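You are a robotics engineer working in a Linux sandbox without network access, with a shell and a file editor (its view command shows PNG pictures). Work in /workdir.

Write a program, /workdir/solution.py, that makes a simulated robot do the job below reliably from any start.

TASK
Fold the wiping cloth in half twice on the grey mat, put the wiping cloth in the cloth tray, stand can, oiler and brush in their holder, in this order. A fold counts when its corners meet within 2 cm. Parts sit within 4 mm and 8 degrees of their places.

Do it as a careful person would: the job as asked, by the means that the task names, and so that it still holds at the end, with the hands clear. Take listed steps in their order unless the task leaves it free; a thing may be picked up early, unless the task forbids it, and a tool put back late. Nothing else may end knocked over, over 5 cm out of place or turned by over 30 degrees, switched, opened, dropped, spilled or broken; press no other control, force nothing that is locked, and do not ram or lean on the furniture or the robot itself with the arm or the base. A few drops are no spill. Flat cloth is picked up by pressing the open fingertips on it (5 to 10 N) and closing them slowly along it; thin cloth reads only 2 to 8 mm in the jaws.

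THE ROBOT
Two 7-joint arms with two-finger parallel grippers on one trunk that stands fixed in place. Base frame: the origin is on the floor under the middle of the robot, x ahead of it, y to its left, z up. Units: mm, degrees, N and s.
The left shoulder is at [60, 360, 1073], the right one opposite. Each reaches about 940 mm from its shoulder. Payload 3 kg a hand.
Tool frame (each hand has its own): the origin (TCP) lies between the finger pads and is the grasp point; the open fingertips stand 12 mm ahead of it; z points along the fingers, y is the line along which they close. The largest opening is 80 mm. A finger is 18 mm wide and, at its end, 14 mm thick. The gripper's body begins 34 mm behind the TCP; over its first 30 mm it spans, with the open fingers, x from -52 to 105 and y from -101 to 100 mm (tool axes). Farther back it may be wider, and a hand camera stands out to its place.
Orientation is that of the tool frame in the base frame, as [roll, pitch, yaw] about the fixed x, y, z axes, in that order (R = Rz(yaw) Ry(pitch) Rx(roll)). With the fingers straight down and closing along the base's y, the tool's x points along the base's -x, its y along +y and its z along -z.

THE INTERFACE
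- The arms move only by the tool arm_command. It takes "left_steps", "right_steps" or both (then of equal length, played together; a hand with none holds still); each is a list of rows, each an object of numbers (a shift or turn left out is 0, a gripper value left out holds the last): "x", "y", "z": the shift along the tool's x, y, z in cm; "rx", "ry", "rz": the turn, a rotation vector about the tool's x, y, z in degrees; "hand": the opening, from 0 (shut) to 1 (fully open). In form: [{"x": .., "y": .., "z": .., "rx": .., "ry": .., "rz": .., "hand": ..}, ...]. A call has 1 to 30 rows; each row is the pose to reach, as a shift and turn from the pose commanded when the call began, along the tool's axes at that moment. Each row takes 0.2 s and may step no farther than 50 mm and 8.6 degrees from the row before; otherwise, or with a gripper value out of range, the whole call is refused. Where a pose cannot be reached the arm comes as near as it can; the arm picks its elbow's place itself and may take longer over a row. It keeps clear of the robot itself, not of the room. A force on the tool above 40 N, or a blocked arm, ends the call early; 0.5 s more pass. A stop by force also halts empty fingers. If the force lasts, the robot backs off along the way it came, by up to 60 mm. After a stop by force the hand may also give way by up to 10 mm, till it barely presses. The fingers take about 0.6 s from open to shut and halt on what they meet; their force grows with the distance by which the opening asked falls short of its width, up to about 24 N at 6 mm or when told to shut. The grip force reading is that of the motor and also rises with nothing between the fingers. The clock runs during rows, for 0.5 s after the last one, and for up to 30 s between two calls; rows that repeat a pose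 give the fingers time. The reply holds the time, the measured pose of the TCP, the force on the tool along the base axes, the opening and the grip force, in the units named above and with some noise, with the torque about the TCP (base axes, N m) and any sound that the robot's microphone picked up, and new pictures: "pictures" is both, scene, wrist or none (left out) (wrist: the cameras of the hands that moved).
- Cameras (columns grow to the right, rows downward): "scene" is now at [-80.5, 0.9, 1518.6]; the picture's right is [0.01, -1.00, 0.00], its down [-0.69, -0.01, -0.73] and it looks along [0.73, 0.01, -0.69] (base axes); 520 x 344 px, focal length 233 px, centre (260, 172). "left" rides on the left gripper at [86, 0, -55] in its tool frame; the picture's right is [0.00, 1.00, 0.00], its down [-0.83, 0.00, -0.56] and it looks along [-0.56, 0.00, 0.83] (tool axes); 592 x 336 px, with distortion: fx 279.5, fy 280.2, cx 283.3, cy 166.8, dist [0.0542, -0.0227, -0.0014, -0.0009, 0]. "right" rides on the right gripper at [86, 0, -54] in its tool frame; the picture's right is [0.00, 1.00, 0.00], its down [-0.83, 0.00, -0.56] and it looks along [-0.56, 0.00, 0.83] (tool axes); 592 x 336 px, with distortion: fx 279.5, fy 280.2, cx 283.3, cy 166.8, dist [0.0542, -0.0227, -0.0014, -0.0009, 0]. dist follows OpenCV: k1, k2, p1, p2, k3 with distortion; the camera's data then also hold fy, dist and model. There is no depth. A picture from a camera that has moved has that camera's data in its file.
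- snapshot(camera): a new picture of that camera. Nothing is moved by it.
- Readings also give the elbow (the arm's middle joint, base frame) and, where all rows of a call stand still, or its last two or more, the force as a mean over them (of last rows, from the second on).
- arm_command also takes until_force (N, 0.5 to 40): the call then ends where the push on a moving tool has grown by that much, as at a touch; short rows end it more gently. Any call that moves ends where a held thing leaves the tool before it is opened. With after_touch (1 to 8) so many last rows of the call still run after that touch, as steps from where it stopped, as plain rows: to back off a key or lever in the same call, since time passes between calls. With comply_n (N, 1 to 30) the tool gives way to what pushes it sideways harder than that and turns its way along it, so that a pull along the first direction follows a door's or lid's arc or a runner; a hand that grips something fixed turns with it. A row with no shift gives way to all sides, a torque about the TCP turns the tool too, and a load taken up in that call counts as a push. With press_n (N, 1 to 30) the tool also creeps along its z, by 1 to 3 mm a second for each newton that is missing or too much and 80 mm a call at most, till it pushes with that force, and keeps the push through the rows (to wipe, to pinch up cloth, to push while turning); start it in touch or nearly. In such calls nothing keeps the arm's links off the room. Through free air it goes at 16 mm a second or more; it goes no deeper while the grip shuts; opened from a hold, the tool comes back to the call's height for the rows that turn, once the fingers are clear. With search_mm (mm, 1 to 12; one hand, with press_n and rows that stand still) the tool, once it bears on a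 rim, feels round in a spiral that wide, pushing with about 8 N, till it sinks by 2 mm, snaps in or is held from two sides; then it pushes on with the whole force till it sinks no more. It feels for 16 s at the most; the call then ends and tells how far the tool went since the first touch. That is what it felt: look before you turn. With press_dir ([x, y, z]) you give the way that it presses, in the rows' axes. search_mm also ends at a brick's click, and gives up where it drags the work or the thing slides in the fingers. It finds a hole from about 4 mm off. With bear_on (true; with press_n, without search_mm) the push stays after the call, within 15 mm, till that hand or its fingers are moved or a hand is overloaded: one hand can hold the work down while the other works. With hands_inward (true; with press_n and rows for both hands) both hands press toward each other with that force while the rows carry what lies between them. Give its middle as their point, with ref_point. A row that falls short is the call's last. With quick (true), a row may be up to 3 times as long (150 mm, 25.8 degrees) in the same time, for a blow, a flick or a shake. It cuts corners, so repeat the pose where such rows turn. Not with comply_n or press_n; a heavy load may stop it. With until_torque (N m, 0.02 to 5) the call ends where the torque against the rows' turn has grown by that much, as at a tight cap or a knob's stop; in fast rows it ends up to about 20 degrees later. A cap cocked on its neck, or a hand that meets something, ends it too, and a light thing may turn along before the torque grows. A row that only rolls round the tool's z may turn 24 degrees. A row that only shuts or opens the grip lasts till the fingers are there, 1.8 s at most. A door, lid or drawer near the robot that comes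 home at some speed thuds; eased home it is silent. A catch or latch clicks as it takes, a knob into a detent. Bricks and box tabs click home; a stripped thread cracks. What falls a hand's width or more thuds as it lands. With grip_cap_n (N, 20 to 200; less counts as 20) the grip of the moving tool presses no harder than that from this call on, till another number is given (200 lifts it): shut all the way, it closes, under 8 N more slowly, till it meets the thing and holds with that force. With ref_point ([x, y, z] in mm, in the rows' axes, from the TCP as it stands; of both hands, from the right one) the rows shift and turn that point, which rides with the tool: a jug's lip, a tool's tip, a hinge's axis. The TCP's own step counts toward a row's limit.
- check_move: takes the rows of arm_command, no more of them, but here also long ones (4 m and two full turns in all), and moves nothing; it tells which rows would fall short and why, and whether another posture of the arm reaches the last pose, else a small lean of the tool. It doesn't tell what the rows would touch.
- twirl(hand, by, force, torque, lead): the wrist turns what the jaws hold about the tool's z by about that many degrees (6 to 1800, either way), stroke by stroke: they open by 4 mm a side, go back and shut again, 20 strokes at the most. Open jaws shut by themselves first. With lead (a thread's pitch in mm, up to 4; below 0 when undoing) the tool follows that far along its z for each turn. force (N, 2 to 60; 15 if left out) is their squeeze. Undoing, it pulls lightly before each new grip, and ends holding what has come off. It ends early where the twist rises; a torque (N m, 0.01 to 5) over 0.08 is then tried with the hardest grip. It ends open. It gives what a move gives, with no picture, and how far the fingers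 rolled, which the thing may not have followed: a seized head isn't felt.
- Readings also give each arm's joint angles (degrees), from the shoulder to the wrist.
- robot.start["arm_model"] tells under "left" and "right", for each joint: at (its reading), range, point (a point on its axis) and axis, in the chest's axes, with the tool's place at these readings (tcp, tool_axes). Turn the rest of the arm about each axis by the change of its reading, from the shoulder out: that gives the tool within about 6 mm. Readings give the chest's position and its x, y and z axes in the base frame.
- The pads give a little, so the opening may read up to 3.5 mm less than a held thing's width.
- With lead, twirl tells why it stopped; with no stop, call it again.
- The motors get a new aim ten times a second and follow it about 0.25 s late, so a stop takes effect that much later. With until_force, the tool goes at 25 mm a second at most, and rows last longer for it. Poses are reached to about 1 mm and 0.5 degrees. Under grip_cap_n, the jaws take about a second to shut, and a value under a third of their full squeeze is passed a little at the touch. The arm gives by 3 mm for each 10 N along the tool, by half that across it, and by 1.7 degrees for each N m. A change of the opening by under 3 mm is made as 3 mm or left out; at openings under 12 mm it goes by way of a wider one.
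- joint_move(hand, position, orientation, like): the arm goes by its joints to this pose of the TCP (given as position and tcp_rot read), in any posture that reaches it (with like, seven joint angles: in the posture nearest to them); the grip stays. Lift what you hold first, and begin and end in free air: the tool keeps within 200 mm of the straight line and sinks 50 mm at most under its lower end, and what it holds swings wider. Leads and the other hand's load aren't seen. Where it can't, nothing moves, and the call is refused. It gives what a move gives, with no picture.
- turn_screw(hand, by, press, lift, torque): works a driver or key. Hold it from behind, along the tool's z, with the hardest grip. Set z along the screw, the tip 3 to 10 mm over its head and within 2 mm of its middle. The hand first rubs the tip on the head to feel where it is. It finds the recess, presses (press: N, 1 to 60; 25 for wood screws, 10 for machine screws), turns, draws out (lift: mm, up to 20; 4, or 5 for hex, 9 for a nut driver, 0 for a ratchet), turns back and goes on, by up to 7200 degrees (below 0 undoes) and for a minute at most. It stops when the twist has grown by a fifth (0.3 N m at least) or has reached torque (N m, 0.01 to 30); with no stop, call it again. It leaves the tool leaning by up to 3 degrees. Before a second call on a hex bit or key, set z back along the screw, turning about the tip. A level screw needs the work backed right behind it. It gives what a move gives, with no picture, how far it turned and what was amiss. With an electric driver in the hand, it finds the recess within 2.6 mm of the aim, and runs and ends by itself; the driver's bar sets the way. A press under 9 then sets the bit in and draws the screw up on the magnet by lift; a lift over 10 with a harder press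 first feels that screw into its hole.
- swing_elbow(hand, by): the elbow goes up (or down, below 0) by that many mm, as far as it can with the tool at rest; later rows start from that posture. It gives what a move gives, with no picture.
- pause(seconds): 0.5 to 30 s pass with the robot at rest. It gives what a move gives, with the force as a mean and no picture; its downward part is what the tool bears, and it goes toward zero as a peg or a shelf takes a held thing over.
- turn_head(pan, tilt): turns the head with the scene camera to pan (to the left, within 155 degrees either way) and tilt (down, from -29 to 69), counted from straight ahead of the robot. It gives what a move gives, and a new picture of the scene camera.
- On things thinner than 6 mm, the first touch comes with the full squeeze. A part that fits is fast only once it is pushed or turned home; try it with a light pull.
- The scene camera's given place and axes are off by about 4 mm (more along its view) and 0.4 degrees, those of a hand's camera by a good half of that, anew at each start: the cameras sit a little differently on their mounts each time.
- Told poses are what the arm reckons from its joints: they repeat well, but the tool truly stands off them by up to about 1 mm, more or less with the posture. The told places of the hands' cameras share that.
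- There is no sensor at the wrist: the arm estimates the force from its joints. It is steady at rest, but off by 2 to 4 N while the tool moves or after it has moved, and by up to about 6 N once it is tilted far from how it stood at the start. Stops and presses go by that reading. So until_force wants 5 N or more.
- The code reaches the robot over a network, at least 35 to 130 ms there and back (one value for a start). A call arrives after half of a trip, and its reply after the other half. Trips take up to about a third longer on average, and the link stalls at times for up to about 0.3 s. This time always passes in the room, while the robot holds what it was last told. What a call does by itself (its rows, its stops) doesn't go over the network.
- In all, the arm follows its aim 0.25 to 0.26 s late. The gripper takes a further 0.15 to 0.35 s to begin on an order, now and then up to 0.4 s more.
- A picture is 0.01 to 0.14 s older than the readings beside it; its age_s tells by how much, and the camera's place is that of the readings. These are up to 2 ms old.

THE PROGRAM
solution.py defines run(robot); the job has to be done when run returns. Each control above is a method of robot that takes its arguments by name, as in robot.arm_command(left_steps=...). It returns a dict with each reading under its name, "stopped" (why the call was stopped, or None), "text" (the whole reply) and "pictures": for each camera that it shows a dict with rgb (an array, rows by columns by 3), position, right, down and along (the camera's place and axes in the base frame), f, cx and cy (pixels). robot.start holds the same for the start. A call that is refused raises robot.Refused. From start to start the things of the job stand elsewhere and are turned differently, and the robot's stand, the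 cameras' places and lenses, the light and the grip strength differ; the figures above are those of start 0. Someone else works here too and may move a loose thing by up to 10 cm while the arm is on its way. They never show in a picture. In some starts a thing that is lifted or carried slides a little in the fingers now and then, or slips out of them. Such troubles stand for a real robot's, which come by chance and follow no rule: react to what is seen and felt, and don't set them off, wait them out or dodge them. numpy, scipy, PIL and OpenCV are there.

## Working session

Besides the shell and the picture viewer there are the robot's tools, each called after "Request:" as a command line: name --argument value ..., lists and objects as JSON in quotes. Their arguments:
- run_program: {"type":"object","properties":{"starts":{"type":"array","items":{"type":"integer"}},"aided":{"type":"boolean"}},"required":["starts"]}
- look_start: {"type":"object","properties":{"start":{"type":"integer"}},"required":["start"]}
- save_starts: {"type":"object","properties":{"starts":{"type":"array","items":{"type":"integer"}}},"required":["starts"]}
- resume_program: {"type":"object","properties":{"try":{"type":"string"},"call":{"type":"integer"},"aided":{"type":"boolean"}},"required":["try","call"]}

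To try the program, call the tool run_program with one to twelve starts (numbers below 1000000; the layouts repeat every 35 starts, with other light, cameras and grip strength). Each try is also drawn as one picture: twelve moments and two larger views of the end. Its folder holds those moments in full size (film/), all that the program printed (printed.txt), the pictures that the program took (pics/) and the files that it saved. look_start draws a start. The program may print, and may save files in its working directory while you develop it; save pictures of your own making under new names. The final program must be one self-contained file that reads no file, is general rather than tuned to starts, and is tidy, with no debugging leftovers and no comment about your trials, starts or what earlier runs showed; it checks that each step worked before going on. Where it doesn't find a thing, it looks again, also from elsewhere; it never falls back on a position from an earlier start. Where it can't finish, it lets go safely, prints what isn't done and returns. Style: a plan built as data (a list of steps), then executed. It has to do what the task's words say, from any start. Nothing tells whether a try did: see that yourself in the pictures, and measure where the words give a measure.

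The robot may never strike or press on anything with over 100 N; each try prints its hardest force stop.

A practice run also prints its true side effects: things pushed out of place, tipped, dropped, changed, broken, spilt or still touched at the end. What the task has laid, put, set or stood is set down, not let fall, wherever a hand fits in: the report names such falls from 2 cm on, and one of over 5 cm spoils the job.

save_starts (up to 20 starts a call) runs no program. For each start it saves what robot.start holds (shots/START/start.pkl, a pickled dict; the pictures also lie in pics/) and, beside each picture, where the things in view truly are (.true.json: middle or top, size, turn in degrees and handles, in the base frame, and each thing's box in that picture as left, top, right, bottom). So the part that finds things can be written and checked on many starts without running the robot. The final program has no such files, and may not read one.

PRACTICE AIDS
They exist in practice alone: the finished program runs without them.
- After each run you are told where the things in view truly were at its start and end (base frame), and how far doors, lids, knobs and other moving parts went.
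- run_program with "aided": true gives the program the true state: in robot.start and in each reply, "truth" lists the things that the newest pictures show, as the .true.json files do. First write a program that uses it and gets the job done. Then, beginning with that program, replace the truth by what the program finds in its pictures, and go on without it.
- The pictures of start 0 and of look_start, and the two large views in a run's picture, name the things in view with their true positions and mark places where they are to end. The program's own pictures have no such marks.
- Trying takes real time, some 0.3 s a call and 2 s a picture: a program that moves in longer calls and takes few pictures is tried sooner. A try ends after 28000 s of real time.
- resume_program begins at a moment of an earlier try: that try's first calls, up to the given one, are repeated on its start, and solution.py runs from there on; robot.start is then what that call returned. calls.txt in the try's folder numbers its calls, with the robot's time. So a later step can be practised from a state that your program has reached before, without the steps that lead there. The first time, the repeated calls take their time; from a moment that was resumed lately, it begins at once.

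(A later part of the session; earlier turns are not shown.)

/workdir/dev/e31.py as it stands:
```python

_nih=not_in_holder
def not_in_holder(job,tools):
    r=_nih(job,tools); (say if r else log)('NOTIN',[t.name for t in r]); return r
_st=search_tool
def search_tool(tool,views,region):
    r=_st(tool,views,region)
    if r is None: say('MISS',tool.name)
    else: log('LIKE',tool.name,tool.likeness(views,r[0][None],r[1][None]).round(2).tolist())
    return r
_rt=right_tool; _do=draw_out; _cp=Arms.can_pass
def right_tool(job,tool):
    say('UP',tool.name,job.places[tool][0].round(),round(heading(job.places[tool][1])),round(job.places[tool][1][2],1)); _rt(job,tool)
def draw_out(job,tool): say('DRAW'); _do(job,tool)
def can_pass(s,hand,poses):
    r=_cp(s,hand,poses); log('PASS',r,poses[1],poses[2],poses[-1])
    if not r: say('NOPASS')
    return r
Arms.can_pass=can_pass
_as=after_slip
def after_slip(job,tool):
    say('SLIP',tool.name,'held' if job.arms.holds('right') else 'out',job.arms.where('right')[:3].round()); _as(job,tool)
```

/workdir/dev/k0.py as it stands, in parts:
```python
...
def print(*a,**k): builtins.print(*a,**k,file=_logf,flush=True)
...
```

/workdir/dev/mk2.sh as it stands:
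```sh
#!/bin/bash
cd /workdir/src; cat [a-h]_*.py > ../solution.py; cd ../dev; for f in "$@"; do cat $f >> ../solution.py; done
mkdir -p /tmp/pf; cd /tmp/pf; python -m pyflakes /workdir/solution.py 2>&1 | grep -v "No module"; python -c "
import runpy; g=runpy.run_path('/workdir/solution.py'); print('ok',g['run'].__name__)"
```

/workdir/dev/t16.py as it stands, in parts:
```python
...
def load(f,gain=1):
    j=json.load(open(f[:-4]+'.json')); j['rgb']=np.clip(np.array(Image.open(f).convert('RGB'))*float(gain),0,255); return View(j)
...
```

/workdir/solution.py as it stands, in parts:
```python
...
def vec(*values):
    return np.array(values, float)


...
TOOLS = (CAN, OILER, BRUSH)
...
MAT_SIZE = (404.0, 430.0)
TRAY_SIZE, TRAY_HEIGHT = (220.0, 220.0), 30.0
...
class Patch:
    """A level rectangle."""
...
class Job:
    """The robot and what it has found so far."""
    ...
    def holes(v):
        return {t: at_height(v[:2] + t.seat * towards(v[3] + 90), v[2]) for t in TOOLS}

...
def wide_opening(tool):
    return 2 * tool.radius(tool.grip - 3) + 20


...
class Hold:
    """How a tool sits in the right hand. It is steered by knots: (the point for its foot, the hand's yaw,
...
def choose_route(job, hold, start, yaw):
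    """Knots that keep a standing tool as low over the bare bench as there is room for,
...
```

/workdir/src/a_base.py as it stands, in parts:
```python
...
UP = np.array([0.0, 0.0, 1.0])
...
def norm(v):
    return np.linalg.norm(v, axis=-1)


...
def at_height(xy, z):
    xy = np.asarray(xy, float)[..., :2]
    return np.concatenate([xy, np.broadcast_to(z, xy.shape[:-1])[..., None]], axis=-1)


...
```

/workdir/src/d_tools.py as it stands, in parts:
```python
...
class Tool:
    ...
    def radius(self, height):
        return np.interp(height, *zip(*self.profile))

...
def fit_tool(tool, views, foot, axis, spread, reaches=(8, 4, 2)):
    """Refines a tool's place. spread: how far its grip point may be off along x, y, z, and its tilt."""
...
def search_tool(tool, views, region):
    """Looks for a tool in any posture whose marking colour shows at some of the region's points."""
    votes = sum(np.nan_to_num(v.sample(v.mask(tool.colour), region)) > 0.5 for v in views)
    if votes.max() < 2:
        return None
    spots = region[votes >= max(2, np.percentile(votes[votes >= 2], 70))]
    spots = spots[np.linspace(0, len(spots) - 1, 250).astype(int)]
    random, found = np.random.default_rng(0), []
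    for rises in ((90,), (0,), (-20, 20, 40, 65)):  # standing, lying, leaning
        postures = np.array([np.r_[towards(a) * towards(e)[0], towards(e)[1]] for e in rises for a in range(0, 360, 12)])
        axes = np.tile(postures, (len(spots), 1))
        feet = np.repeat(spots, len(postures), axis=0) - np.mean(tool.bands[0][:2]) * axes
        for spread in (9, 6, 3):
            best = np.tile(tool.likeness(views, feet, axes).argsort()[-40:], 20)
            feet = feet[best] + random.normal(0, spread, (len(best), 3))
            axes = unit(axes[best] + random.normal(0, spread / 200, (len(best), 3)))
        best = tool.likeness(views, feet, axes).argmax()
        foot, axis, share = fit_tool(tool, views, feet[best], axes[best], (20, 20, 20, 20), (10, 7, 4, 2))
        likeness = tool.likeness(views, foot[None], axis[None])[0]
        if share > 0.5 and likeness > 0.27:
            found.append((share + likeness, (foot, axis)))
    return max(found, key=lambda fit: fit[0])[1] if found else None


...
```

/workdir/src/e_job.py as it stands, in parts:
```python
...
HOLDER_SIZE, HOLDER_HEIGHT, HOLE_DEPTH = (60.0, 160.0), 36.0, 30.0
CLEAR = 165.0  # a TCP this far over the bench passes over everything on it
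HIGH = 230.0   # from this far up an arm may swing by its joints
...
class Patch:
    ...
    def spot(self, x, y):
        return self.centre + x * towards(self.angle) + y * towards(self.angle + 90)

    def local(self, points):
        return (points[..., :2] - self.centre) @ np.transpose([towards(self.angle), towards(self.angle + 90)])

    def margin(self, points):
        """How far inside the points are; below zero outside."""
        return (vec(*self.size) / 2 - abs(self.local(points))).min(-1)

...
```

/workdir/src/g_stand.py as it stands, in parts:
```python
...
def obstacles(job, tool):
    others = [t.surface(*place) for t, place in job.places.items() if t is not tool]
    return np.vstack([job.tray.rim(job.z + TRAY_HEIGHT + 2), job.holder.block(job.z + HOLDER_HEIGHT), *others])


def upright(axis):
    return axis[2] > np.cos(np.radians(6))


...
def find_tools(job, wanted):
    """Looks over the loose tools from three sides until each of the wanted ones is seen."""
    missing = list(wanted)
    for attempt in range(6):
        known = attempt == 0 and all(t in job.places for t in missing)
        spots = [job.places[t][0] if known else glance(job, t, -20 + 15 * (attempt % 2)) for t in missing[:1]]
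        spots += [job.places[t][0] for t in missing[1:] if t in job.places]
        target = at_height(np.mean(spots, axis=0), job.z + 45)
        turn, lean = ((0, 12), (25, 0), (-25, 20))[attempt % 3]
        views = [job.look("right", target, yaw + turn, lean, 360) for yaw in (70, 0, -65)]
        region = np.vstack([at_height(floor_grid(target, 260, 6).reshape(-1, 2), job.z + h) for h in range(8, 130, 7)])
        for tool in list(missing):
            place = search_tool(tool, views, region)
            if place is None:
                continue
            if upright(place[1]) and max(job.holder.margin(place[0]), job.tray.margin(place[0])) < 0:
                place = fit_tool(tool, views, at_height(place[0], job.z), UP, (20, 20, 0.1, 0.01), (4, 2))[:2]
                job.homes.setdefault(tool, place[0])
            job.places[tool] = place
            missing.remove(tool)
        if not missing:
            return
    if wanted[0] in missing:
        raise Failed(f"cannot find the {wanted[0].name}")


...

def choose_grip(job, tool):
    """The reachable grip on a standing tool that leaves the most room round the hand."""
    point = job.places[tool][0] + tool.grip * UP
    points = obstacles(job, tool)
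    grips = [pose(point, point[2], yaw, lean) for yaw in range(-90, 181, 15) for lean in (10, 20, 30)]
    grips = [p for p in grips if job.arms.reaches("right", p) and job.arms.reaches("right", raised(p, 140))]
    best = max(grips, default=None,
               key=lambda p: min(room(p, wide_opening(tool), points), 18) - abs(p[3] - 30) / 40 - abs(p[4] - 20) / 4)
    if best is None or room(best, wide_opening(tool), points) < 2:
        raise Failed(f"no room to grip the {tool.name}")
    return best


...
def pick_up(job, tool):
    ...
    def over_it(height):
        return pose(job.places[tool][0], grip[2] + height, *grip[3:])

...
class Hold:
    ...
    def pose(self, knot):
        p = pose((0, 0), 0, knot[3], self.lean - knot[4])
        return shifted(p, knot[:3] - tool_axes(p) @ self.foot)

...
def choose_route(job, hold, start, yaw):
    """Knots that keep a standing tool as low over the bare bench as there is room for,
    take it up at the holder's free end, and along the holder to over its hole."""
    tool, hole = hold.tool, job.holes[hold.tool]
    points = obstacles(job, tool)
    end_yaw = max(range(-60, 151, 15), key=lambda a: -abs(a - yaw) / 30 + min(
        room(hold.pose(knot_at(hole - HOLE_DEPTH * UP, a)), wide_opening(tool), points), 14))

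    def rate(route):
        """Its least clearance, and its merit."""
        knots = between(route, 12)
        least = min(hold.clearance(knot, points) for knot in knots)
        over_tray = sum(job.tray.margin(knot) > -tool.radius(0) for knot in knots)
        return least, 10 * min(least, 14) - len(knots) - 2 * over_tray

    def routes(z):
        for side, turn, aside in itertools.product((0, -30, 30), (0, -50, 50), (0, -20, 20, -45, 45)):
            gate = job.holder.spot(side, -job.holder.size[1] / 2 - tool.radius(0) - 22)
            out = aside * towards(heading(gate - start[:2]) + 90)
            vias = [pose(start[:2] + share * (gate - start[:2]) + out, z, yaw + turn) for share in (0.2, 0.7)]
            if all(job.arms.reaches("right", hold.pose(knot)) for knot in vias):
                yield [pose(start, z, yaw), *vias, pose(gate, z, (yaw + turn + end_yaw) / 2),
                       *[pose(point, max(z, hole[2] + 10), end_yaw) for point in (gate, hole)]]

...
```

```bash
cd /workdir; python - <<'EOF'
p='src/g_stand.py'; s=open(p).read()
s=s.replace('''                place = fit_tool(tool, views, at_height(place[0], job.z), UP, (20, 20, 0.1, 0.01), (4, 2))[:2]
                job.homes.setdefault(tool, place[0])
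''','''                *on_bench, share = fit_tool(tool, views, at_height(place[0], job.z), UP, (20, 20, 0.1, 0.01), (4, 2))
                place = on_bench if share > 0.6 else place
                job.homes.setdefault(tool, place[0])
''')
s=s.replace('''def choose_grip(job, tool):
    """The reachable grip on a standing tool that leaves the most room round the hand."""
    point = job.places[tool][0] + tool.grip * UP
    points = obstacles(job, tool)
''','''def grip_point(job, tool):
    foot, axis = job.places[tool]
    return foot + tool.grip * axis


def choose_grip(job, tool):
    """The reachable grip on a standing tool that leaves the most room round the hand."""
    point, points = grip_point(job, tool), obstacles(job, tool)
''')
s=s.replace("return pose(job.places[tool][0], grip[2] + height, *grip[3:])","return pose(grip_point(job, tool), grip[2] + height, *grip[3:])")
s=s.replace('''        for side, turn, aside in itertools.product((0, -30, 30), (0, -50, 50), (0, -20, 20, -45, 45)):
            gate = job.holder.spot(side, -job.holder.size[1] / 2 - tool.radius(0) - 22)
''','''        for gate, turn, aside in itertools.product(gates, (0, -50, 50), (0, -20, 20, -45, 45)):
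''')
s=s.replace('''    points = obstacles(job, tool)
    end_yaw = max(''','''    points = obstacles(job, tool)
    beside, beyond = TAB_SIZE[0] / 2 + tool.radius(0) + 7, -HOLDER_SIZE[1] / 2 - tool.radius(0)
    gates = [job.holder.spot(0, beyond - TAB_SIZE[1] - 8), *(job.holder.spot(x, beyond - 16) for x in (beside, -beside))]
    end_yaw = max(''')
s=s.replace('''        return least, 10 * min(least, 14) - len(knots) - 2 * over_tray
''','''        return least, 10 * min(least, 14) - len(knots) - 2 * over_tray + job.front.local(route[-2])[0] / 8
''')
s=s.replace('''    take it up at the holder's free end, and along the holder to over its hole."""''','''    take it up at a bare spot by the holder's free end, and along the holder to over its hole."""''')
open(p,'w').write(s)
p='src/e_job.py'; s=open(p).read()
s=s.replace('''CLEAR = 165.0''','''TAB_SIZE = (25.0, 30.0)  # of the screw tab at each end of the holder
CLEAR = 165.0''')
open(p,'w').write(s)
EOF
cd dev; ./mk2.sh; cat t12.py | head -50; grep -h "LIKE\|share" ../runs/055_start7*/log.txt | head -30
```

```text
ok run
import runpy,pickle,sys,json,time,numpy as np
from multiprocessing import Pool
g=runpy.run_path('/workdir/solution.py'); globals().update({k:v for k,v in g.items() if not k.startswith('__') and k not in('log',)})
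class R:
    start=pickle.load(open('/workdir/shots/0/start.pkl','rb'))
class Moved(Exception): pass
def one(seed):
    rng=np.random.default_rng(seed); job=Job(R); job.z=740.
    job.mat=Patch(vec(760,200),0,MAT_SIZE); job.tray=Patch(vec(818,-135.),0,TRAY_SIZE); job.holder=Patch(vec(641.8,-134.6),0,HOLDER_SIZE); job.front=Patch(vec(550,-15.),0,(0,0))
    job.holes={t:at_height(job.holder.spot(0,t.seat),776) for t in TOOLS}
    T={t['name']:t for t in json.load(open(f'/workdir/shots/{seed%35}/pics/000_scene.true.json'))['things']}
    job.homes={t:at_height(vec(*T[NAMES[t.name]]['centre']),740) for t in TOOLS}; k=rng.integers(3); tool=TOOLS[k]
    job.places={t:((job.holes[t]-30*UP) if i<k else job.homes[t],UP) for i,t in enumerate(TOOLS)}
    pts=obstacles(job,tool)
    for _ in range(200):
        s=min(1,rng.uniform(0,1.6)); p=job.homes[tool][:2]*(1-s)+s*vec(645,-250)+rng.normal(0,10,2)
        a=rng.uniform(0,360); axis=at_height(towards(a),0); foot=at_height(p,740+tool.radius(0))+10*axis
        def free(f):
            own=tool.surface(f,axis); P=Patch((f+tool.length/2*axis)[:2],a,(tool.length,2*tool.radius(0)))
            return P.margin(pts).max()<0 and job.holder.margin(own).max()<0 and job.tray.margin(own).max()<0 and P.centre[0]>555 and P.centre[1]>-415
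        if not free(foot): continue
        side=np.cross(axis,UP)*2
        for i in range(int(abs(rng.normal(0,15)))):
            if not free(foot+side): break
            foot=foot+side
        break
    job.places[tool]=foot,axis; t0=time.time()
    def tr(*a,**k): pass
    job.travel=tr; job.arms.move=tr; job.arms.lift=tr; draw_out.__globals__['press']=tr; seq=''; first=foot
    for _ in range(4):
        place=job.places[tool]
        w=next(ways_up(job,tool,place),None)
        if w: seq+='U%d'%round(w[1][1][2]-w[1][0][2]); break
        w=next(ways_round(job,tool,place),None)
        if w:
            hold,way=w; seq+='R%d'%round(way[1][2]-way[0][2]); R_=tool_axes(way[-1]); job.places[tool]=way[-1][:3]+R_@hold.foot,R_@hold.axis; continue
        try: draw_out(job,tool); seq+='D'
        except Failed: seq+='X'; break
    return tool.name,seq,first,a,time.time()-t0,[h[:2] for h in job.homes.values()]
if __name__=='__main__':
    import collections
    r=Pool(2).map(one,range(int(sys.argv[1])))
    print(sorted(collections.Counter(x[:2] for x in r).items()), max(x[4] for x in r), np.mean([x[4] for x in r]))
    for x in r:
        if 'U' not in x[1] or '140' in x[1]: print(x[0],x[1],x[2],round(x[3]),*x[5])
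   share 1.0
   share 0.96
   share 0.22
   share 0.36
LIKE can [0.8700000047683716]
   share 0.96
   share 0.76
   share 0.25
   share 0.76
LIKE oiler [0.6399999856948853]
   share 0.76
   share 0.89
   share 0.45
   share 0.89
LIKE brush [0.8500000238418579]
   share 0.89
   share 0.88
   share 0.74
   share 0.96
   share 0.97
   share 0.93
   share 0.29
   share 0.25
LIKE can [0.8600000143051147]
   share 0.94
   share 0.94
   share 0.31
   share 0.94
LIKE oiler [0.7799999713897705]
   share 0.94
```

```bash
cd /workdir/dev; python - <<'EOF'
import glob,re,numpy as np,collections
R=collections.defaultdict(list)
for f in glob.glob('/workdir/runs/05[0-5]*/log.txt'):
    for m in re.finditer(r'LIKE (\w+) .*\n   share ([\d.]+)\n',open(f).read()):
        R[m.group(1)].append(float(m.group(2)))
for k,v in R.items(): print(k,len(v),np.sort(v)[:25],np.median(v))
EOF
cat > t19.py <<'EOF'
import runpy,pickle,sys,json,time,numpy as np
from multiprocessing import Pool
g=runpy.run_path('/workdir/solution.py'); globals().update({k:v for k,v in g.items() if not k.startswith('__') and k not in('log',)})
NAMES={'can':'cleaner can','oiler':'oiler','brush':'dusting brush'}
class R:
    start=pickle.load(open('/workdir/shots/0/start.pkl','rb'))
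def one(seed):
    job=Job(R); job.z=740.
    job.mat=Patch(vec(760,200),0,MAT_SIZE); job.tray=Patch(vec(818,-135.),0,TRAY_SIZE); job.holder=Patch(vec(641.8,-134.6),0,HOLDER_SIZE); job.front=Patch(vec(550,-15.),0,(0,0))
    job.holes={t:at_height(job.holder.spot(0,t.seat),776) for t in TOOLS}
    T={t['name']:t for t in json.load(open(f'/workdir/shots/{seed%35}/pics/000_scene.true.json'))['things']}
    job.places={t:(at_height(vec(*T[NAMES[t.name]]['centre']),740),UP) for t in TOOLS}; out=[]
    for tool in TOOLS:
        t0=time.time(); hand=choose_grip(job,tool); hold=Hold(job,tool,hand,job.places[tool],wide_opening(tool)-18)
        r=choose_route(job,hold,job.places[tool][0],hand[3])
        out.append(f"{tool.name} {job.places[tool][0][:2].astype(int)} h{r[0][2]-740:.0f} gate{r[-2][:2].astype(int)} {time.time()-t0:.1f}s")
        job.places[tool]=job.holes[tool]-30*UP,UP
    return out
if __name__=='__main__':
    for i,r in enumerate(Pool(2).map(one,range(35))): print(i,*r,sep=' | ')
EOF
python t19.py
```

```text
can 92 [0.21 0.34 0.34 0.35 0.51 0.56 0.57 0.57 0.57 0.57 0.58 0.58 0.58 0.58
 0.58 0.59 0.6  0.67 0.69 0.87 0.87 0.88 0.88 0.9  0.9 ] 0.935
oiler 164 [0.36 0.41 0.43 0.44 0.46 0.54 0.57 0.64 0.67 0.68 0.69 0.69 0.72 0.74
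 0.76 0.77 0.79 0.8  0.8  0.8  0.83 0.83 0.85 0.85 0.85] 0.91
brush 188 [0.8  0.81 0.81 0.82 0.83 0.83 0.84 0.84 0.84 0.86 0.87 0.87 0.87 0.87
 0.88 0.88 0.88 0.88 0.88 0.88 0.88 0.89 0.89 0.89 0.89] 0.94
0 | can [ 654 -308] h10 gate[ 641 -272] 1.4s | oiler [ 858 -324] h48 gate[ 641 -266] 4.8s | brush [ 785 -331] h10 gate[ 671 -240] 1.3s
1 | can [ 628 -323] h10 gate[ 641 -272] 1.4s | oiler [ 731 -333] h10 gate[ 675 -244] 1.4s | brush [ 849 -315] h10 gate[ 671 -240] 1.5s
2 | can [ 600 -264] h10 gate[ 641 -272] 1.4s | oiler [ 651 -328] h10 gate[ 641 -266] 1.3s | brush [ 716 -311] h10 gate[ 671 -240] 1.1s
3 | can [ 596 -336] h10 gate[ 641 -272] 1.5s | oiler [ 828 -326] h25 gate[ 608 -244] 3.2s | brush [ 704 -327] h10 gate[ 671 -240] 1.1s
4 | can [ 586 -308] h10 gate[ 641 -272] 1.5s | oiler [ 734 -287] h10 gate[ 675 -244] 1.0s | brush [ 706 -337] h10 gate[ 671 -240] 1.1s
5 | can [ 646 -328] h10 gate[ 641 -272] 1.7s | oiler [ 732 -332] h10 gate[ 675 -244] 1.3s | brush [ 739 -285] h10 gate[ 671 -240] 1.3s
6 | can [ 593 -320] h10 gate[ 641 -272] 1.3s | oiler [ 790 -349] h10 gate[ 675 -244] 1.4s | brush [ 780 -280] h10 gate[ 671 -240] 1.3s
7 | can [ 611 -287] h10 gate[ 641 -272] 1.5s | oiler [ 692 -314] h10 gate[ 675 -244] 1.1s | brush [ 764 -346] h10 gate[ 671 -240] 0.8s
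8 | can [ 646 -303] h10 gate[ 641 -272] 0.9s | oiler [ 798 -352] h10 gate[ 675 -244] 0.9s | brush [ 818 -302] h10 gate[ 671 -240] 0.8s
9 | can [ 641 -308] h10 gate[ 641 -272] 0.8s | oiler [ 719 -327] h10 gate[ 675 -244] 0.8s | brush [ 799 -278] h10 gate[ 671 -240] 0.7s
10 | can [ 596 -272] h10 gate[ 641 -272] 0.8s | oiler [ 614 -340] h10 gate[ 675 -244] 0.8s | brush [ 753 -283] h10 gate[ 671 -240] 0.7s
11 | can [ 666 -322] h10 gate[ 641 -272] 0.9s | oiler [ 604 -308] h10 gate[ 675 -244] 0.7s | brush [ 852 -298] h10 gate[ 671 -240] 0.9s
12 | can [ 626 -275] h10 gate[ 641 -272] 0.8s | oiler [ 839 -296] h48 gate[ 641 -266] 2.9s | brush [ 744 -302] h10 gate[ 671 -240] 1.1s
13 | can [ 667 -315] h10 gate[ 641 -272] 1.5s | oiler [ 729 -295] h10 gate[ 675 -244] 1.3s | brush [ 820 -296] h10 gate[ 671 -240] 1.3s
14 | can [ 647 -322] h10 gate[ 641 -272] 1.5s | oiler [ 720 -322] h10 gate[ 675 -244] 1.3s | brush [ 839 -337] h10 gate[ 671 -240] 1.4s
15 | can [ 666 -292] h10 gate[ 641 -272] 0.9s | oiler [ 717 -353] h10 gate[ 675 -244] 0.8s | brush [ 766 -354] h10 gate[ 671 -240] 0.8s
16 | can [ 598 -321] h10 gate[ 641 -272] 0.9s | oiler [ 674 -321] h10 gate[ 675 -244] 0.8s | brush [ 830 -333] h10 gate[ 671 -240] 1.1s
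17 | can [ 631 -284] h10 gate[ 641 -272] 1.2s | oiler [ 721 -332] h10 gate[ 675 -244] 1.1s | brush [ 805 -322] h10 gate[ 671 -240] 0.9s
18 | can [ 618 -330] h10 gate[ 641 -272] 0.9s | oiler [ 836 -343] h25 gate[ 641 -266] 2.0s | brush [ 713 -321] h10 gate[ 671 -240] 0.7s
19 | can [ 649 -291] h10 gate[ 641 -272] 0.9s | oiler [ 727 -347] h10 gate[ 675 -244] 0.8s | brush [ 835 -316] h10 gate[ 671 -240] 0.9s
20 | can [ 659 -352] h10 gate[ 602 -250] 1.6s | oiler [ 675 -275] h10 gate[ 675 -244] 1.1s | brush [ 819 -292] h10 gate[ 671 -240] 1.3s
21 | can [ 630 -337] h10 gate[ 641 -272] 1.5s | oiler [ 710 -331] h10 gate[ 675 -244] 1.3s | brush [ 793 -309] h10 gate[ 671 -240] 1.3s
22 | can [ 661 -312] h10 gate[ 641 -272] 1.5s | oiler [ 728 -278] h10 gate[ 675 -244] 1.3s | brush [ 771 -357] h10 gate[ 671 -240] 1.3s
23 | can [ 617 -292] h10 gate[ 641 -272] 1.4s | oiler [ 699 -356] h10 gate[ 675 -244] 1.4s | brush [ 789 -347] h10 gate[ 671 -240] 1.4s
24 | can [ 633 -312] h10 gate[ 641 -272] 1.4s | oiler [ 716 -347] h10 gate[ 675 -244] 1.4s | brush [ 787 -355] h10 gate[ 671 -240] 1.3s
25 | can [ 649 -321] h10 gate[ 641 -272] 1.0s | oiler [ 806 -349] h25 gate[ 641 -266] 1.9s | brush [ 709 -280] h10 gate[ 671 -240] 0.6s
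26 | can [ 658 -334] h10 gate[ 641 -272] 0.9s | oiler [ 721 -289] h10 gate[ 675 -244] 0.8s | brush [ 821 -274] h10 gate[ 671 -240] 0.8s
27 | can [ 652 -277] h10 gate[ 641 -272] 0.8s | oiler [ 634 -351] h10 gate[ 675 -244] 0.8s | brush [ 723 -295] h10 gate[ 671 -240] 0.6s
28 | can [ 776 -356] h25 gate[ 602 -250] 2.1s | oiler [ 676 -283] h10 gate[ 641 -266] 0.7s | brush [ 723 -322] h10 gate[ 671 -240] 0.7s
29 | can [ 642 -325] h10 gate[ 641 -272] 1.0s | oiler [ 708 -314] h10 gate[ 675 -244] 1.1s | brush [ 866 -308] h10 gate[ 671 -240] 1.0s
30 | can [ 606 -334] h10 gate[ 641 -272] 0.9s | oiler [ 723 -290] h10 gate[ 675 -244] 0.8s | brush [ 771 -314] h10 gate[ 671 -240] 0.8s
31 | can [ 614 -290] h10 gate[ 602 -250] 1.2s | oiler [ 680 -290] h10 gate[ 641 -266] 0.9s | brush [ 733 -349] h10 gate[ 671 -240] 0.7s
32 | can [ 616 -349] h10 gate[ 681 -250] 0.9s | oiler [ 614 -278] h10 gate[ 641 -266] 0.6s | brush [ 744 -324] h10 gate[ 671 -240] 0.7s
33 | can [ 635 -315] h10 gate[ 641 -272] 1.0s | oiler [ 714 -278] h10 gate[ 675 -244] 0.7s | brush [ 781 -290] h10 gate[ 671 -240] 0.7s
34 | can [ 625 -284] h10 gate[ 641 -272] 0.8s | oiler [ 704 -354] h10 gate[ 675 -244] 0.8s | brush [ 836 -293] h10 gate[ 671 -240] 0.8s
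```

```bash
cd /workdir; python - <<'EOF'
p='src/g_stand.py'; s=open(p).read()
old=s[s.index("            place = search_tool(tool, views, region)"):s.index("            missing.remove(tool)")]
new='''            fit = search_tool(tool, views, region)
            if fit is None:
                continue
            foot, axis, share = fit
            if upright(axis) and max(job.holder.margin(foot), job.tray.margin(foot)) < 0:
                on_bench = fit_tool(tool, views, at_height(foot, job.z), UP, (20, 20, 0.1, 0.01), (4, 2))
                fit = on_bench if on_bench[2] > share - 0.17 else fit
                job.homes.setdefault(tool, fit[0])
            job.places[tool] = fit[:2]
'''
s=s.replace(old,new)
s=s.replace("+ job.front.local(route[-2])[0] / 8","- norm(route[-2][:2] - gates[0]) / 6")
open(p,'w').write(s)
p='src/d_tools.py'; s=open(p).read()
s=s.replace("found.append((share + likeness, (foot, axis)))","found.append((share + likeness, (foot, axis, share)))")
s=s.replace('''    """Looks for a tool in any posture whose marking colour shows at some of the region's points."""''','''    """Looks for a tool in any posture whose marking colour shows at some of the region's points.
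    Returns what fit_tool does, or None."""''')
open(p,'w').write(s)
EOF
cd dev; ./mk2.sh; python t19.py | grep -v "h10 gate\[ 641.*h10 gate\[ 641.*h10 gate\[ 641"; ./mk2.sh dbg.py e31.py
```

```text
ok run
0 | can [ 654 -308] h10 gate[ 641 -272] 1.5s | oiler [ 858 -324] h48 gate[ 641 -266] 4.9s | brush [ 785 -331] h10 gate[ 641 -262] 1.3s
3 | can [ 596 -336] h10 gate[ 641 -272] 1.6s | oiler [ 828 -326] h25 gate[ 608 -244] 3.2s | brush [ 704 -327] h10 gate[ 641 -262] 1.1s
12 | can [ 626 -275] h10 gate[ 641 -272] 1.4s | oiler [ 839 -296] h48 gate[ 641 -266] 3.8s | brush [ 744 -302] h10 gate[ 641 -262] 1.0s
18 | can [ 618 -330] h10 gate[ 641 -272] 1.2s | oiler [ 836 -343] h25 gate[ 641 -266] 2.4s | brush [ 713 -321] h10 gate[ 641 -262] 0.8s
20 | can [ 659 -352] h10 gate[ 602 -250] 1.2s | oiler [ 675 -275] h10 gate[ 641 -266] 0.9s | brush [ 819 -292] h10 gate[ 641 -262] 1.0s
25 | can [ 649 -321] h10 gate[ 641 -272] 1.1s | oiler [ 806 -349] h25 gate[ 641 -266] 2.2s | brush [ 709 -280] h10 gate[ 641 -262] 0.7s
28 | can [ 776 -356] h25 gate[ 602 -250] 2.4s | oiler [ 676 -283] h10 gate[ 641 -266] 0.8s | brush [ 723 -322] h10 gate[ 641 -262] 0.8s
31 | can [ 614 -290] h10 gate[ 602 -250] 0.8s | oiler [ 680 -290] h10 gate[ 641 -266] 0.6s | brush [ 733 -349] h10 gate[ 641 -262] 0.7s
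32 | can [ 616 -349] h10 gate[ 681 -250] 0.9s | oiler [ 614 -278] h10 gate[ 641 -266] 0.6s | brush [ 744 -324] h10 gate[ 641 -262] 0.7s
ok run
```

Request:
run_program --starts '[75,78,79,85,87,88,89,90,91,92,93,94]' --aided true

```text
start 75: the program ran to its end; ended at 507 s after 222 calls; force stops 0; side effects: none; picture: runs/056_start75/film.png
truly, at the start (base frame, mm): wiping cloth middle [765.0, 195.0, 742.0], its own corners [[604.0, 327.0, 741.0], [633.0, 33.0, 741.0], [926.0, 79.0, 741.0], [899.0, 343.0, 741.0]], 95% lying open; grey mat top [760.0, 200.0, 740.0], turned -90.0 degrees; cloth tray top [818.0, -135.0, 744.0], turned -90.0 degrees; cleaner can middle [646.0, -328.0, 802.0], turned -85.0 degrees; oiler middle [732.0, -332.0, 792.0], turned -68.0 degrees; dusting brush middle [739.0, -285.0, 799.0], turned -76.0 degrees; cloth tray middle [818.0, -135.0, 755.0], turned -90.0 degrees
truly, at the end (base frame, mm): wiping cloth middle [816.0, -132.0, 748.0], its own corners [[743.0, -198.0, 746.0], [741.0, -202.0, 749.0], [742.0, -199.0, 750.0], [750.0, -199.0, 745.0]], 27% lying open; grey mat top [760.0, 200.0, 740.0], turned -90.0 degrees; cloth tray top [818.0, -135.0, 744.0], turned -90.0 degrees; cleaner can middle [641.0, -84.0, 808.0], turned -88.0 degrees; oiler middle [642.0, -143.0, 798.0], turned -52.0 degrees; dusting brush middle [642.0, -192.0, 805.0], turned -61.0 degrees
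SLIP can held [ 642. -271.  896.]
fold 4 fold 5 put  10 [550.5 -16.6]

start 78: the program ran to its end; ended at 511 s after 226 calls; force stops 0; side effects: none; picture: runs/056_start78/film.png
truly, at the start (base frame, mm): wiping cloth middle [765.0, 195.0, 742.0], its own corners [[604.0, 327.0, 741.0], [633.0, 33.0, 741.0], [926.0, 79.0, 741.0], [899.0, 343.0, 741.0]], 95% lying open; grey mat top [760.0, 200.0, 740.0], turned -90.0 degrees; cloth tray top [818.0, -135.0, 744.0], turned -90.0 degrees; cleaner can middle [646.0, -303.0, 802.0], turned -76.0 degrees; oiler middle [798.0, -352.0, 792.0], turned -103.0 degrees; dusting brush middle [818.0, -302.0, 799.0], turned -71.0 degrees
truly, at the end (base frame, mm): wiping cloth middle [817.0, -135.0, 748.0], its own corners [[743.0, -201.0, 747.0], [739.0, -203.0, 749.0], [741.0, -199.0, 750.0], [748.0, -201.0, 745.0]], 26% lying open; grey mat top [760.0, 200.0, 740.0], turned -90.0 degrees; cloth tray top [818.0, -135.0, 744.0], turned -90.0 degrees; cleaner can middle [641.0, -83.0, 808.0], turned -76.0 degrees; oiler middle [642.0, -144.0, 798.0], turned -74.0 degrees; dusting brush middle [642.0, -193.0, 805.0], turned -40.0 degrees
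SLIP brush held [ 642. -264.  884.]
fold 6 fold 7 put  10 [549.8 -15.1]

start 79: the program ran to its end; ended at 614 s after 267 calls; force stops 0; side effects: none; picture: runs/056_start79/film.png
truly, at the start (base frame, mm): wiping cloth middle [765.0, 195.0, 742.0], its own corners [[604.0, 327.0, 741.0], [633.0, 33.0, 741.0], [926.0, 79.0, 741.0], [899.0, 343.0, 741.0]], 95% lying open; grey mat top [760.0, 200.0, 740.0], turned -90.0 degrees; cloth tray top [818.0, -135.0, 744.0], turned -90.0 degrees; cleaner can middle [641.0, -308.0, 802.0], turned -69.0 degrees; oiler middle [719.0, -327.0, 792.0], turned -75.0 degrees; dusting brush middle [799.0, -278.0, 799.0], turned -113.0 degrees; cloth tray middle [818.0, -135.0, 755.0], turned -90.0 degrees
truly, at the end (base frame, mm): wiping cloth middle [824.0, -136.0, 748.0], its own corners [[749.0, -204.0, 747.0], [752.0, -206.0, 749.0], [754.0, -205.0, 751.0], [756.0, -203.0, 745.0]], 26% lying open; grey mat top [760.0, 200.0, 740.0], turned -90.0 degrees; cloth tray top [818.0, -135.0, 744.0], turned -90.0 degrees; cleaner can middle [642.0, -83.0, 808.0], turned -69.0 degrees; oiler middle [641.0, -143.0, 798.0], turned 64.0 degrees; dusting brush middle [643.0, -192.0, 805.0], turned -99.0 degrees
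SLIP oiler out [ 642. -224.  868.]
UP oiler [ 643. -266.  755.] -84 -0.0
SLIP oiler held [ 642. -266.  869.]
fold 5 fold 15 put  7 [550.5 -15.1]

start 85: the program ran to its end; ended at 455 s after 201 calls; force stops 0; side effects: none; picture: runs/056_start85/film.png
truly, at the start (base frame, mm): wiping cloth middle [765.0, 195.0, 742.0], its own corners [[604.0, 327.0, 741.0], [633.0, 33.0, 741.0], [926.0, 79.0, 741.0], [899.0, 343.0, 741.0]], 95% lying open; grey mat top [760.0, 200.0, 740.0], turned -90.0 degrees; cloth tray top [818.0, -135.0, 744.0], turned -90.0 degrees; cleaner can middle [666.0, -292.0, 802.0], turned -66.0 degrees; oiler middle [717.0, -353.0, 792.0], turned -80.0 degrees; dusting brush middle [766.0, -354.0, 799.0], turned -57.0 degrees; cloth tray middle [818.0, -135.0, 755.0], turned -90.0 degrees
truly, at the end (base frame, mm): wiping cloth middle [818.0, -136.0, 748.0], its own corners [[747.0, -202.0, 747.0], [741.0, -205.0, 749.0], [742.0, -202.0, 750.0], [750.0, -202.0, 745.0]], 26% lying open; grey mat top [760.0, 200.0, 740.0], turned -90.0 degrees; cloth tray top [818.0, -135.0, 744.0], turned -90.0 degrees; cleaner can middle [642.0, -84.0, 808.0], turned -67.0 degrees; oiler middle [641.0, -144.0, 798.0], turned -51.0 degrees; dusting brush middle [642.0, -193.0, 805.0], turned -42.0 degrees
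fold 4 fold 7 put  10 [548.9 -13.2]

start 87: the program ran to its end; ended at 472 s after 201 calls; force stops 0; side effects: none; picture: runs/056_start87/film.png
truly, at the start (base frame, mm): wiping cloth middle [765.0, 195.0, 742.0], its own corners [[604.0, 327.0, 741.0], [633.0, 33.0, 741.0], [926.0, 79.0, 741.0], [899.0, 343.0, 741.0]], 95% lying open; grey mat top [760.0, 200.0, 740.0], turned -90.0 degrees; cloth tray top [818.0, -135.0, 744.0], turned -90.0 degrees; cleaner can middle [631.0, -284.0, 802.0], turned -88.0 degrees; oiler middle [721.0, -332.0, 792.0], turned -67.0 degrees; dusting brush middle [805.0, -322.0, 799.0], turned -83.0 degrees; cloth tray middle [818.0, -135.0, 755.0], turned -90.0 degrees
truly, at the end (base frame, mm): wiping cloth middle [820.0, -133.0, 748.0], its own corners [[749.0, -201.0, 747.0], [746.0, -205.0, 749.0], [747.0, -202.0, 750.0], [753.0, -201.0, 745.0]], 25% lying open; grey mat top [760.0, 200.0, 740.0], turned -90.0 degrees; cloth tray top [818.0, -135.0, 744.0], turned -90.0 degrees; cleaner can middle [641.0, -83.0, 808.0], turned -88.0 degrees; oiler middle [642.0, -144.0, 798.0], turned -37.0 degrees; dusting brush middle [641.0, -192.0, 805.0], turned -70.0 degrees
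fold 4 fold 6 put  9 [550.6 -16. ]

start 88: the program ran to its end; ended at 459 s after 202 calls; force stops 0; side effects: none; picture: runs/056_start88/film.png
truly, at the start (base frame, mm): wiping cloth middle [765.0, 195.0, 742.0], its own corners [[604.0, 327.0, 741.0], [633.0, 33.0, 741.0], [926.0, 79.0, 741.0], [899.0, 343.0, 741.0]], 95% lying open; grey mat top [760.0, 200.0, 740.0], turned -90.0 degrees; cloth tray top [818.0, -135.0, 744.0], turned -90.0 degrees; cleaner can middle [618.0, -330.0, 802.0], turned -64.0 degrees; oiler middle [836.0, -343.0, 792.0], turned -87.0 degrees; dusting brush middle [713.0, -321.0, 799.0], turned -115.0 degrees
truly, at the end (base frame, mm): wiping cloth middle [819.0, -136.0, 748.0], its own corners [[748.0, -204.0, 747.0], [743.0, -207.0, 749.0], [744.0, -204.0, 750.0], [751.0, -203.0, 745.0]], 26% lying open; grey mat top [760.0, 200.0, 740.0], turned -90.0 degrees; cloth tray top [818.0, -135.0, 744.0], turned -90.0 degrees; cleaner can middle [642.0, -84.0, 808.0], turned -64.0 degrees; oiler middle [642.0, -143.0, 798.0], turned -57.0 degrees; dusting brush middle [642.0, -192.0, 805.0], turned -100.0 degrees
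fold 4 fold 5 put  10 [550.  -14.4]

start 89: the program ran to its end; ended at 465 s after 201 calls; force stops 0; side effects: none; picture: runs/056_start89/film.png
truly, at the start (base frame, mm): wiping cloth middle [765.0, 195.0, 742.0], its own corners [[604.0, 327.0, 741.0], [633.0, 33.0, 741.0], [926.0, 79.0, 741.0], [899.0, 343.0, 741.0]], 95% lying open; grey mat top [760.0, 200.0, 740.0], turned -90.0 degrees; cloth tray top [818.0, -135.0, 744.0], turned -90.0 degrees; cleaner can middle [649.0, -291.0, 802.0], turned -95.0 degrees; oiler middle [727.0, -347.0, 792.0], turned -114.0 degrees; dusting brush middle [835.0, -316.0, 799.0], turned -82.0 degrees
truly, at the end (base frame, mm): wiping cloth middle [817.0, -136.0, 748.0], its own corners [[746.0, -203.0, 747.0], [741.0, -205.0, 749.0], [742.0, -203.0, 750.0], [749.0, -202.0, 745.0]], 26% lying open; grey mat top [760.0, 200.0, 740.0], turned -90.0 degrees; cloth tray top [818.0, -135.0, 744.0], turned -90.0 degrees; cleaner can middle [642.0, -83.0, 808.0], turned -96.0 degrees; oiler middle [642.0, -144.0, 798.0], turned -88.0 degrees; dusting brush middle [642.0, -194.0, 805.0], turned -68.0 degrees
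fold 4 fold 5 put  9 [548.6 -16.1]

start 90: the program ran to its end; ended at 454 s after 201 calls; force stops 0; side effects: none; picture: runs/056_start90/film.png
truly, at the start (base frame, mm): wiping cloth middle [765.0, 195.0, 742.0], its own corners [[604.0, 327.0, 741.0], [633.0, 33.0, 741.0], [926.0, 79.0, 741.0], [899.0, 343.0, 741.0]], 95% lying open; grey mat top [760.0, 200.0, 740.0], turned -90.0 degrees; cloth tray top [818.0, -135.0, 744.0], turned -90.0 degrees; cleaner can middle [659.0, -352.0, 802.0], turned -115.0 degrees; oiler middle [675.0, -275.0, 792.0], turned -113.0 degrees; dusting brush middle [819.0, -292.0, 799.0], turned -78.0 degrees; cloth tray middle [818.0, -135.0, 755.0], turned -90.0 degrees
truly, at the end (base frame, mm): wiping cloth middle [818.0, -134.0, 748.0], its own corners [[742.0, -199.0, 747.0], [740.0, -200.0, 749.0], [742.0, -198.0, 750.0], [749.0, -199.0, 745.0]], 26% lying open; grey mat top [760.0, 200.0, 740.0], turned -90.0 degrees; cloth tray top [818.0, -135.0, 744.0], turned -90.0 degrees; cleaner can middle [641.0, -84.0, 808.0], turned -115.0 degrees; oiler middle [641.0, -144.0, 798.0], turned -83.0 degrees; dusting brush middle [643.0, -192.0, 805.0], turned -64.0 degrees
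fold 4 fold 7 put  10 [549.7 -14.8]

start 91: the program ran to its end; ended at 470 s after 201 calls; force stops 0; side effects: none; picture: runs/056_start91/film.png
truly, at the start (base frame, mm): wiping cloth middle [765.0, 195.0, 742.0], its own corners [[604.0, 327.0, 741.0], [633.0, 33.0, 741.0], [926.0, 79.0, 741.0], [899.0, 343.0, 741.0]], 95% lying open; grey mat top [760.0, 200.0, 740.0], turned -90.0 degrees; cloth tray top [818.0, -135.0, 744.0], turned -90.0 degrees; cleaner can middle [630.0, -337.0, 802.0], turned -79.0 degrees; oiler middle [710.0, -331.0, 792.0], turned -75.0 degrees; dusting brush middle [793.0, -309.0, 799.0], turned -72.0 degrees
truly, at the end (base frame, mm): wiping cloth middle [820.0, -134.0, 748.0], its own corners [[752.0, -203.0, 747.0], [745.0, -205.0, 749.0], [745.0, -203.0, 750.0], [754.0, -202.0, 745.0]], 24% lying open; grey mat top [760.0, 200.0, 740.0], turned -90.0 degrees; cloth tray top [818.0, -135.0, 744.0], turned -90.0 degrees; cleaner can middle [642.0, -84.0, 808.0], turned -79.0 degrees; oiler middle [642.0, -144.0, 798.0], turned -45.0 degrees; dusting brush middle [642.0, -192.0, 805.0], turned -58.0 degrees
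fold 4 fold 8 put  10 [549.9 -15.5]

start 92: the program ran to its end; ended at 457 s after 201 calls; force stops 0; side effects: none; picture: runs/056_start92/film.png
truly, at the start (base frame, mm): wiping cloth middle [765.0, 195.0, 742.0], its own corners [[604.0, 327.0, 741.0], [633.0, 33.0, 741.0], [926.0, 79.0, 741.0], [899.0, 343.0, 741.0]], 95% lying open; grey mat top [760.0, 200.0, 740.0], turned -90.0 degrees; cloth tray top [818.0, -135.0, 744.0], turned -90.0 degrees; cleaner can middle [661.0, -312.0, 802.0], turned -125.0 degrees; oiler middle [728.0, -278.0, 792.0], turned -84.0 degrees; dusting brush middle [771.0, -357.0, 799.0], turned -107.0 degrees; cloth tray middle [818.0, -135.0, 755.0], turned -90.0 degrees
truly, at the end (base frame, mm): wiping cloth middle [818.0, -135.0, 748.0], its own corners [[748.0, -203.0, 747.0], [742.0, -206.0, 749.0], [744.0, -203.0, 750.0], [751.0, -203.0, 745.0]], 26% lying open; grey mat top [760.0, 200.0, 740.0], turned -90.0 degrees; cloth tray top [818.0, -135.0, 744.0], turned -90.0 degrees; cleaner can middle [642.0, -83.0, 808.0], turned -126.0 degrees; oiler middle [642.0, -144.0, 798.0], turned -24.0 degrees; dusting brush middle [643.0, -193.0, 805.0], turned -93.0 degrees
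fold 5 fold 5 put  10 [550.5 -14.7]

start 93: the program ran to its end; ended at 449 s after 201 calls; force stops 0; side effects: none; picture: runs/056_start93/film.png
truly, at the start (base frame, mm): wiping cloth middle [765.0, 195.0, 742.0], its own corners [[604.0, 327.0, 741.0], [633.0, 33.0, 741.0], [926.0, 79.0, 741.0], [899.0, 343.0, 741.0]], 95% lying open; grey mat top [760.0, 200.0, 740.0], turned -90.0 degrees; cloth tray top [818.0, -135.0, 744.0], turned -90.0 degrees; cleaner can middle [617.0, -292.0, 802.0], turned -64.0 degrees; oiler middle [699.0, -356.0, 792.0], turned -116.0 degrees; dusting brush middle [789.0, -347.0, 799.0], turned -74.0 degrees
truly, at the end (base frame, mm): wiping cloth middle [816.0, -132.0, 748.0], its own corners [[741.0, -198.0, 747.0], [738.0, -200.0, 749.0], [740.0, -198.0, 750.0], [748.0, -199.0, 745.0]], 27% lying open; grey mat top [760.0, 200.0, 740.0], turned -90.0 degrees; cloth tray top [818.0, -135.0, 744.0], turned -90.0 degrees; cleaner can middle [641.0, -84.0, 808.0], turned -64.0 degrees; oiler middle [642.0, -143.0, 798.0], turned -86.0 degrees; dusting brush middle [641.0, -192.0, 805.0], turned -59.0 degrees
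fold 5 fold 7 put  11 [549.4 -15.9]

start 94: the program ran to its end; ended at 464 s after 201 calls; force stops 0; side effects: none; picture: runs/056_start94/film.png
truly, at the start (base frame, mm): wiping cloth middle [765.0, 195.0, 742.0], its own corners [[604.0, 327.0, 741.0], [633.0, 33.0, 741.0], [926.0, 79.0, 741.0], [899.0, 343.0, 741.0]], 95% lying open; grey mat top [760.0, 200.0, 740.0], turned -90.0 degrees; cloth tray top [818.0, -135.0, 744.0], turned -90.0 degrees; cleaner can middle [633.0, -312.0, 802.0], turned -88.0 degrees; oiler middle [716.0, -347.0, 792.0], turned -115.0 degrees; dusting brush middle [787.0, -355.0, 799.0], turned -123.0 degrees; cloth tray middle [818.0, -135.0, 755.0], turned -90.0 degrees
truly, at the end (base frame, mm): wiping cloth middle [818.0, -132.0, 748.0], its own corners [[741.0, -197.0, 747.0], [740.0, -199.0, 749.0], [742.0, -197.0, 750.0], [749.0, -197.0, 745.0]], 26% lying open; grey mat top [760.0, 200.0, 740.0], turned -90.0 degrees; cloth tray top [818.0, -135.0, 744.0], turned -90.0 degrees; cleaner can middle [642.0, -84.0, 808.0], turned -88.0 degrees; oiler middle [641.0, -144.0, 798.0], turned -85.0 degrees; dusting brush middle [641.0, -193.0, 805.0], turned -108.0 degrees
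fold 4 fold 9 put  10 [550.  -16.2]
```

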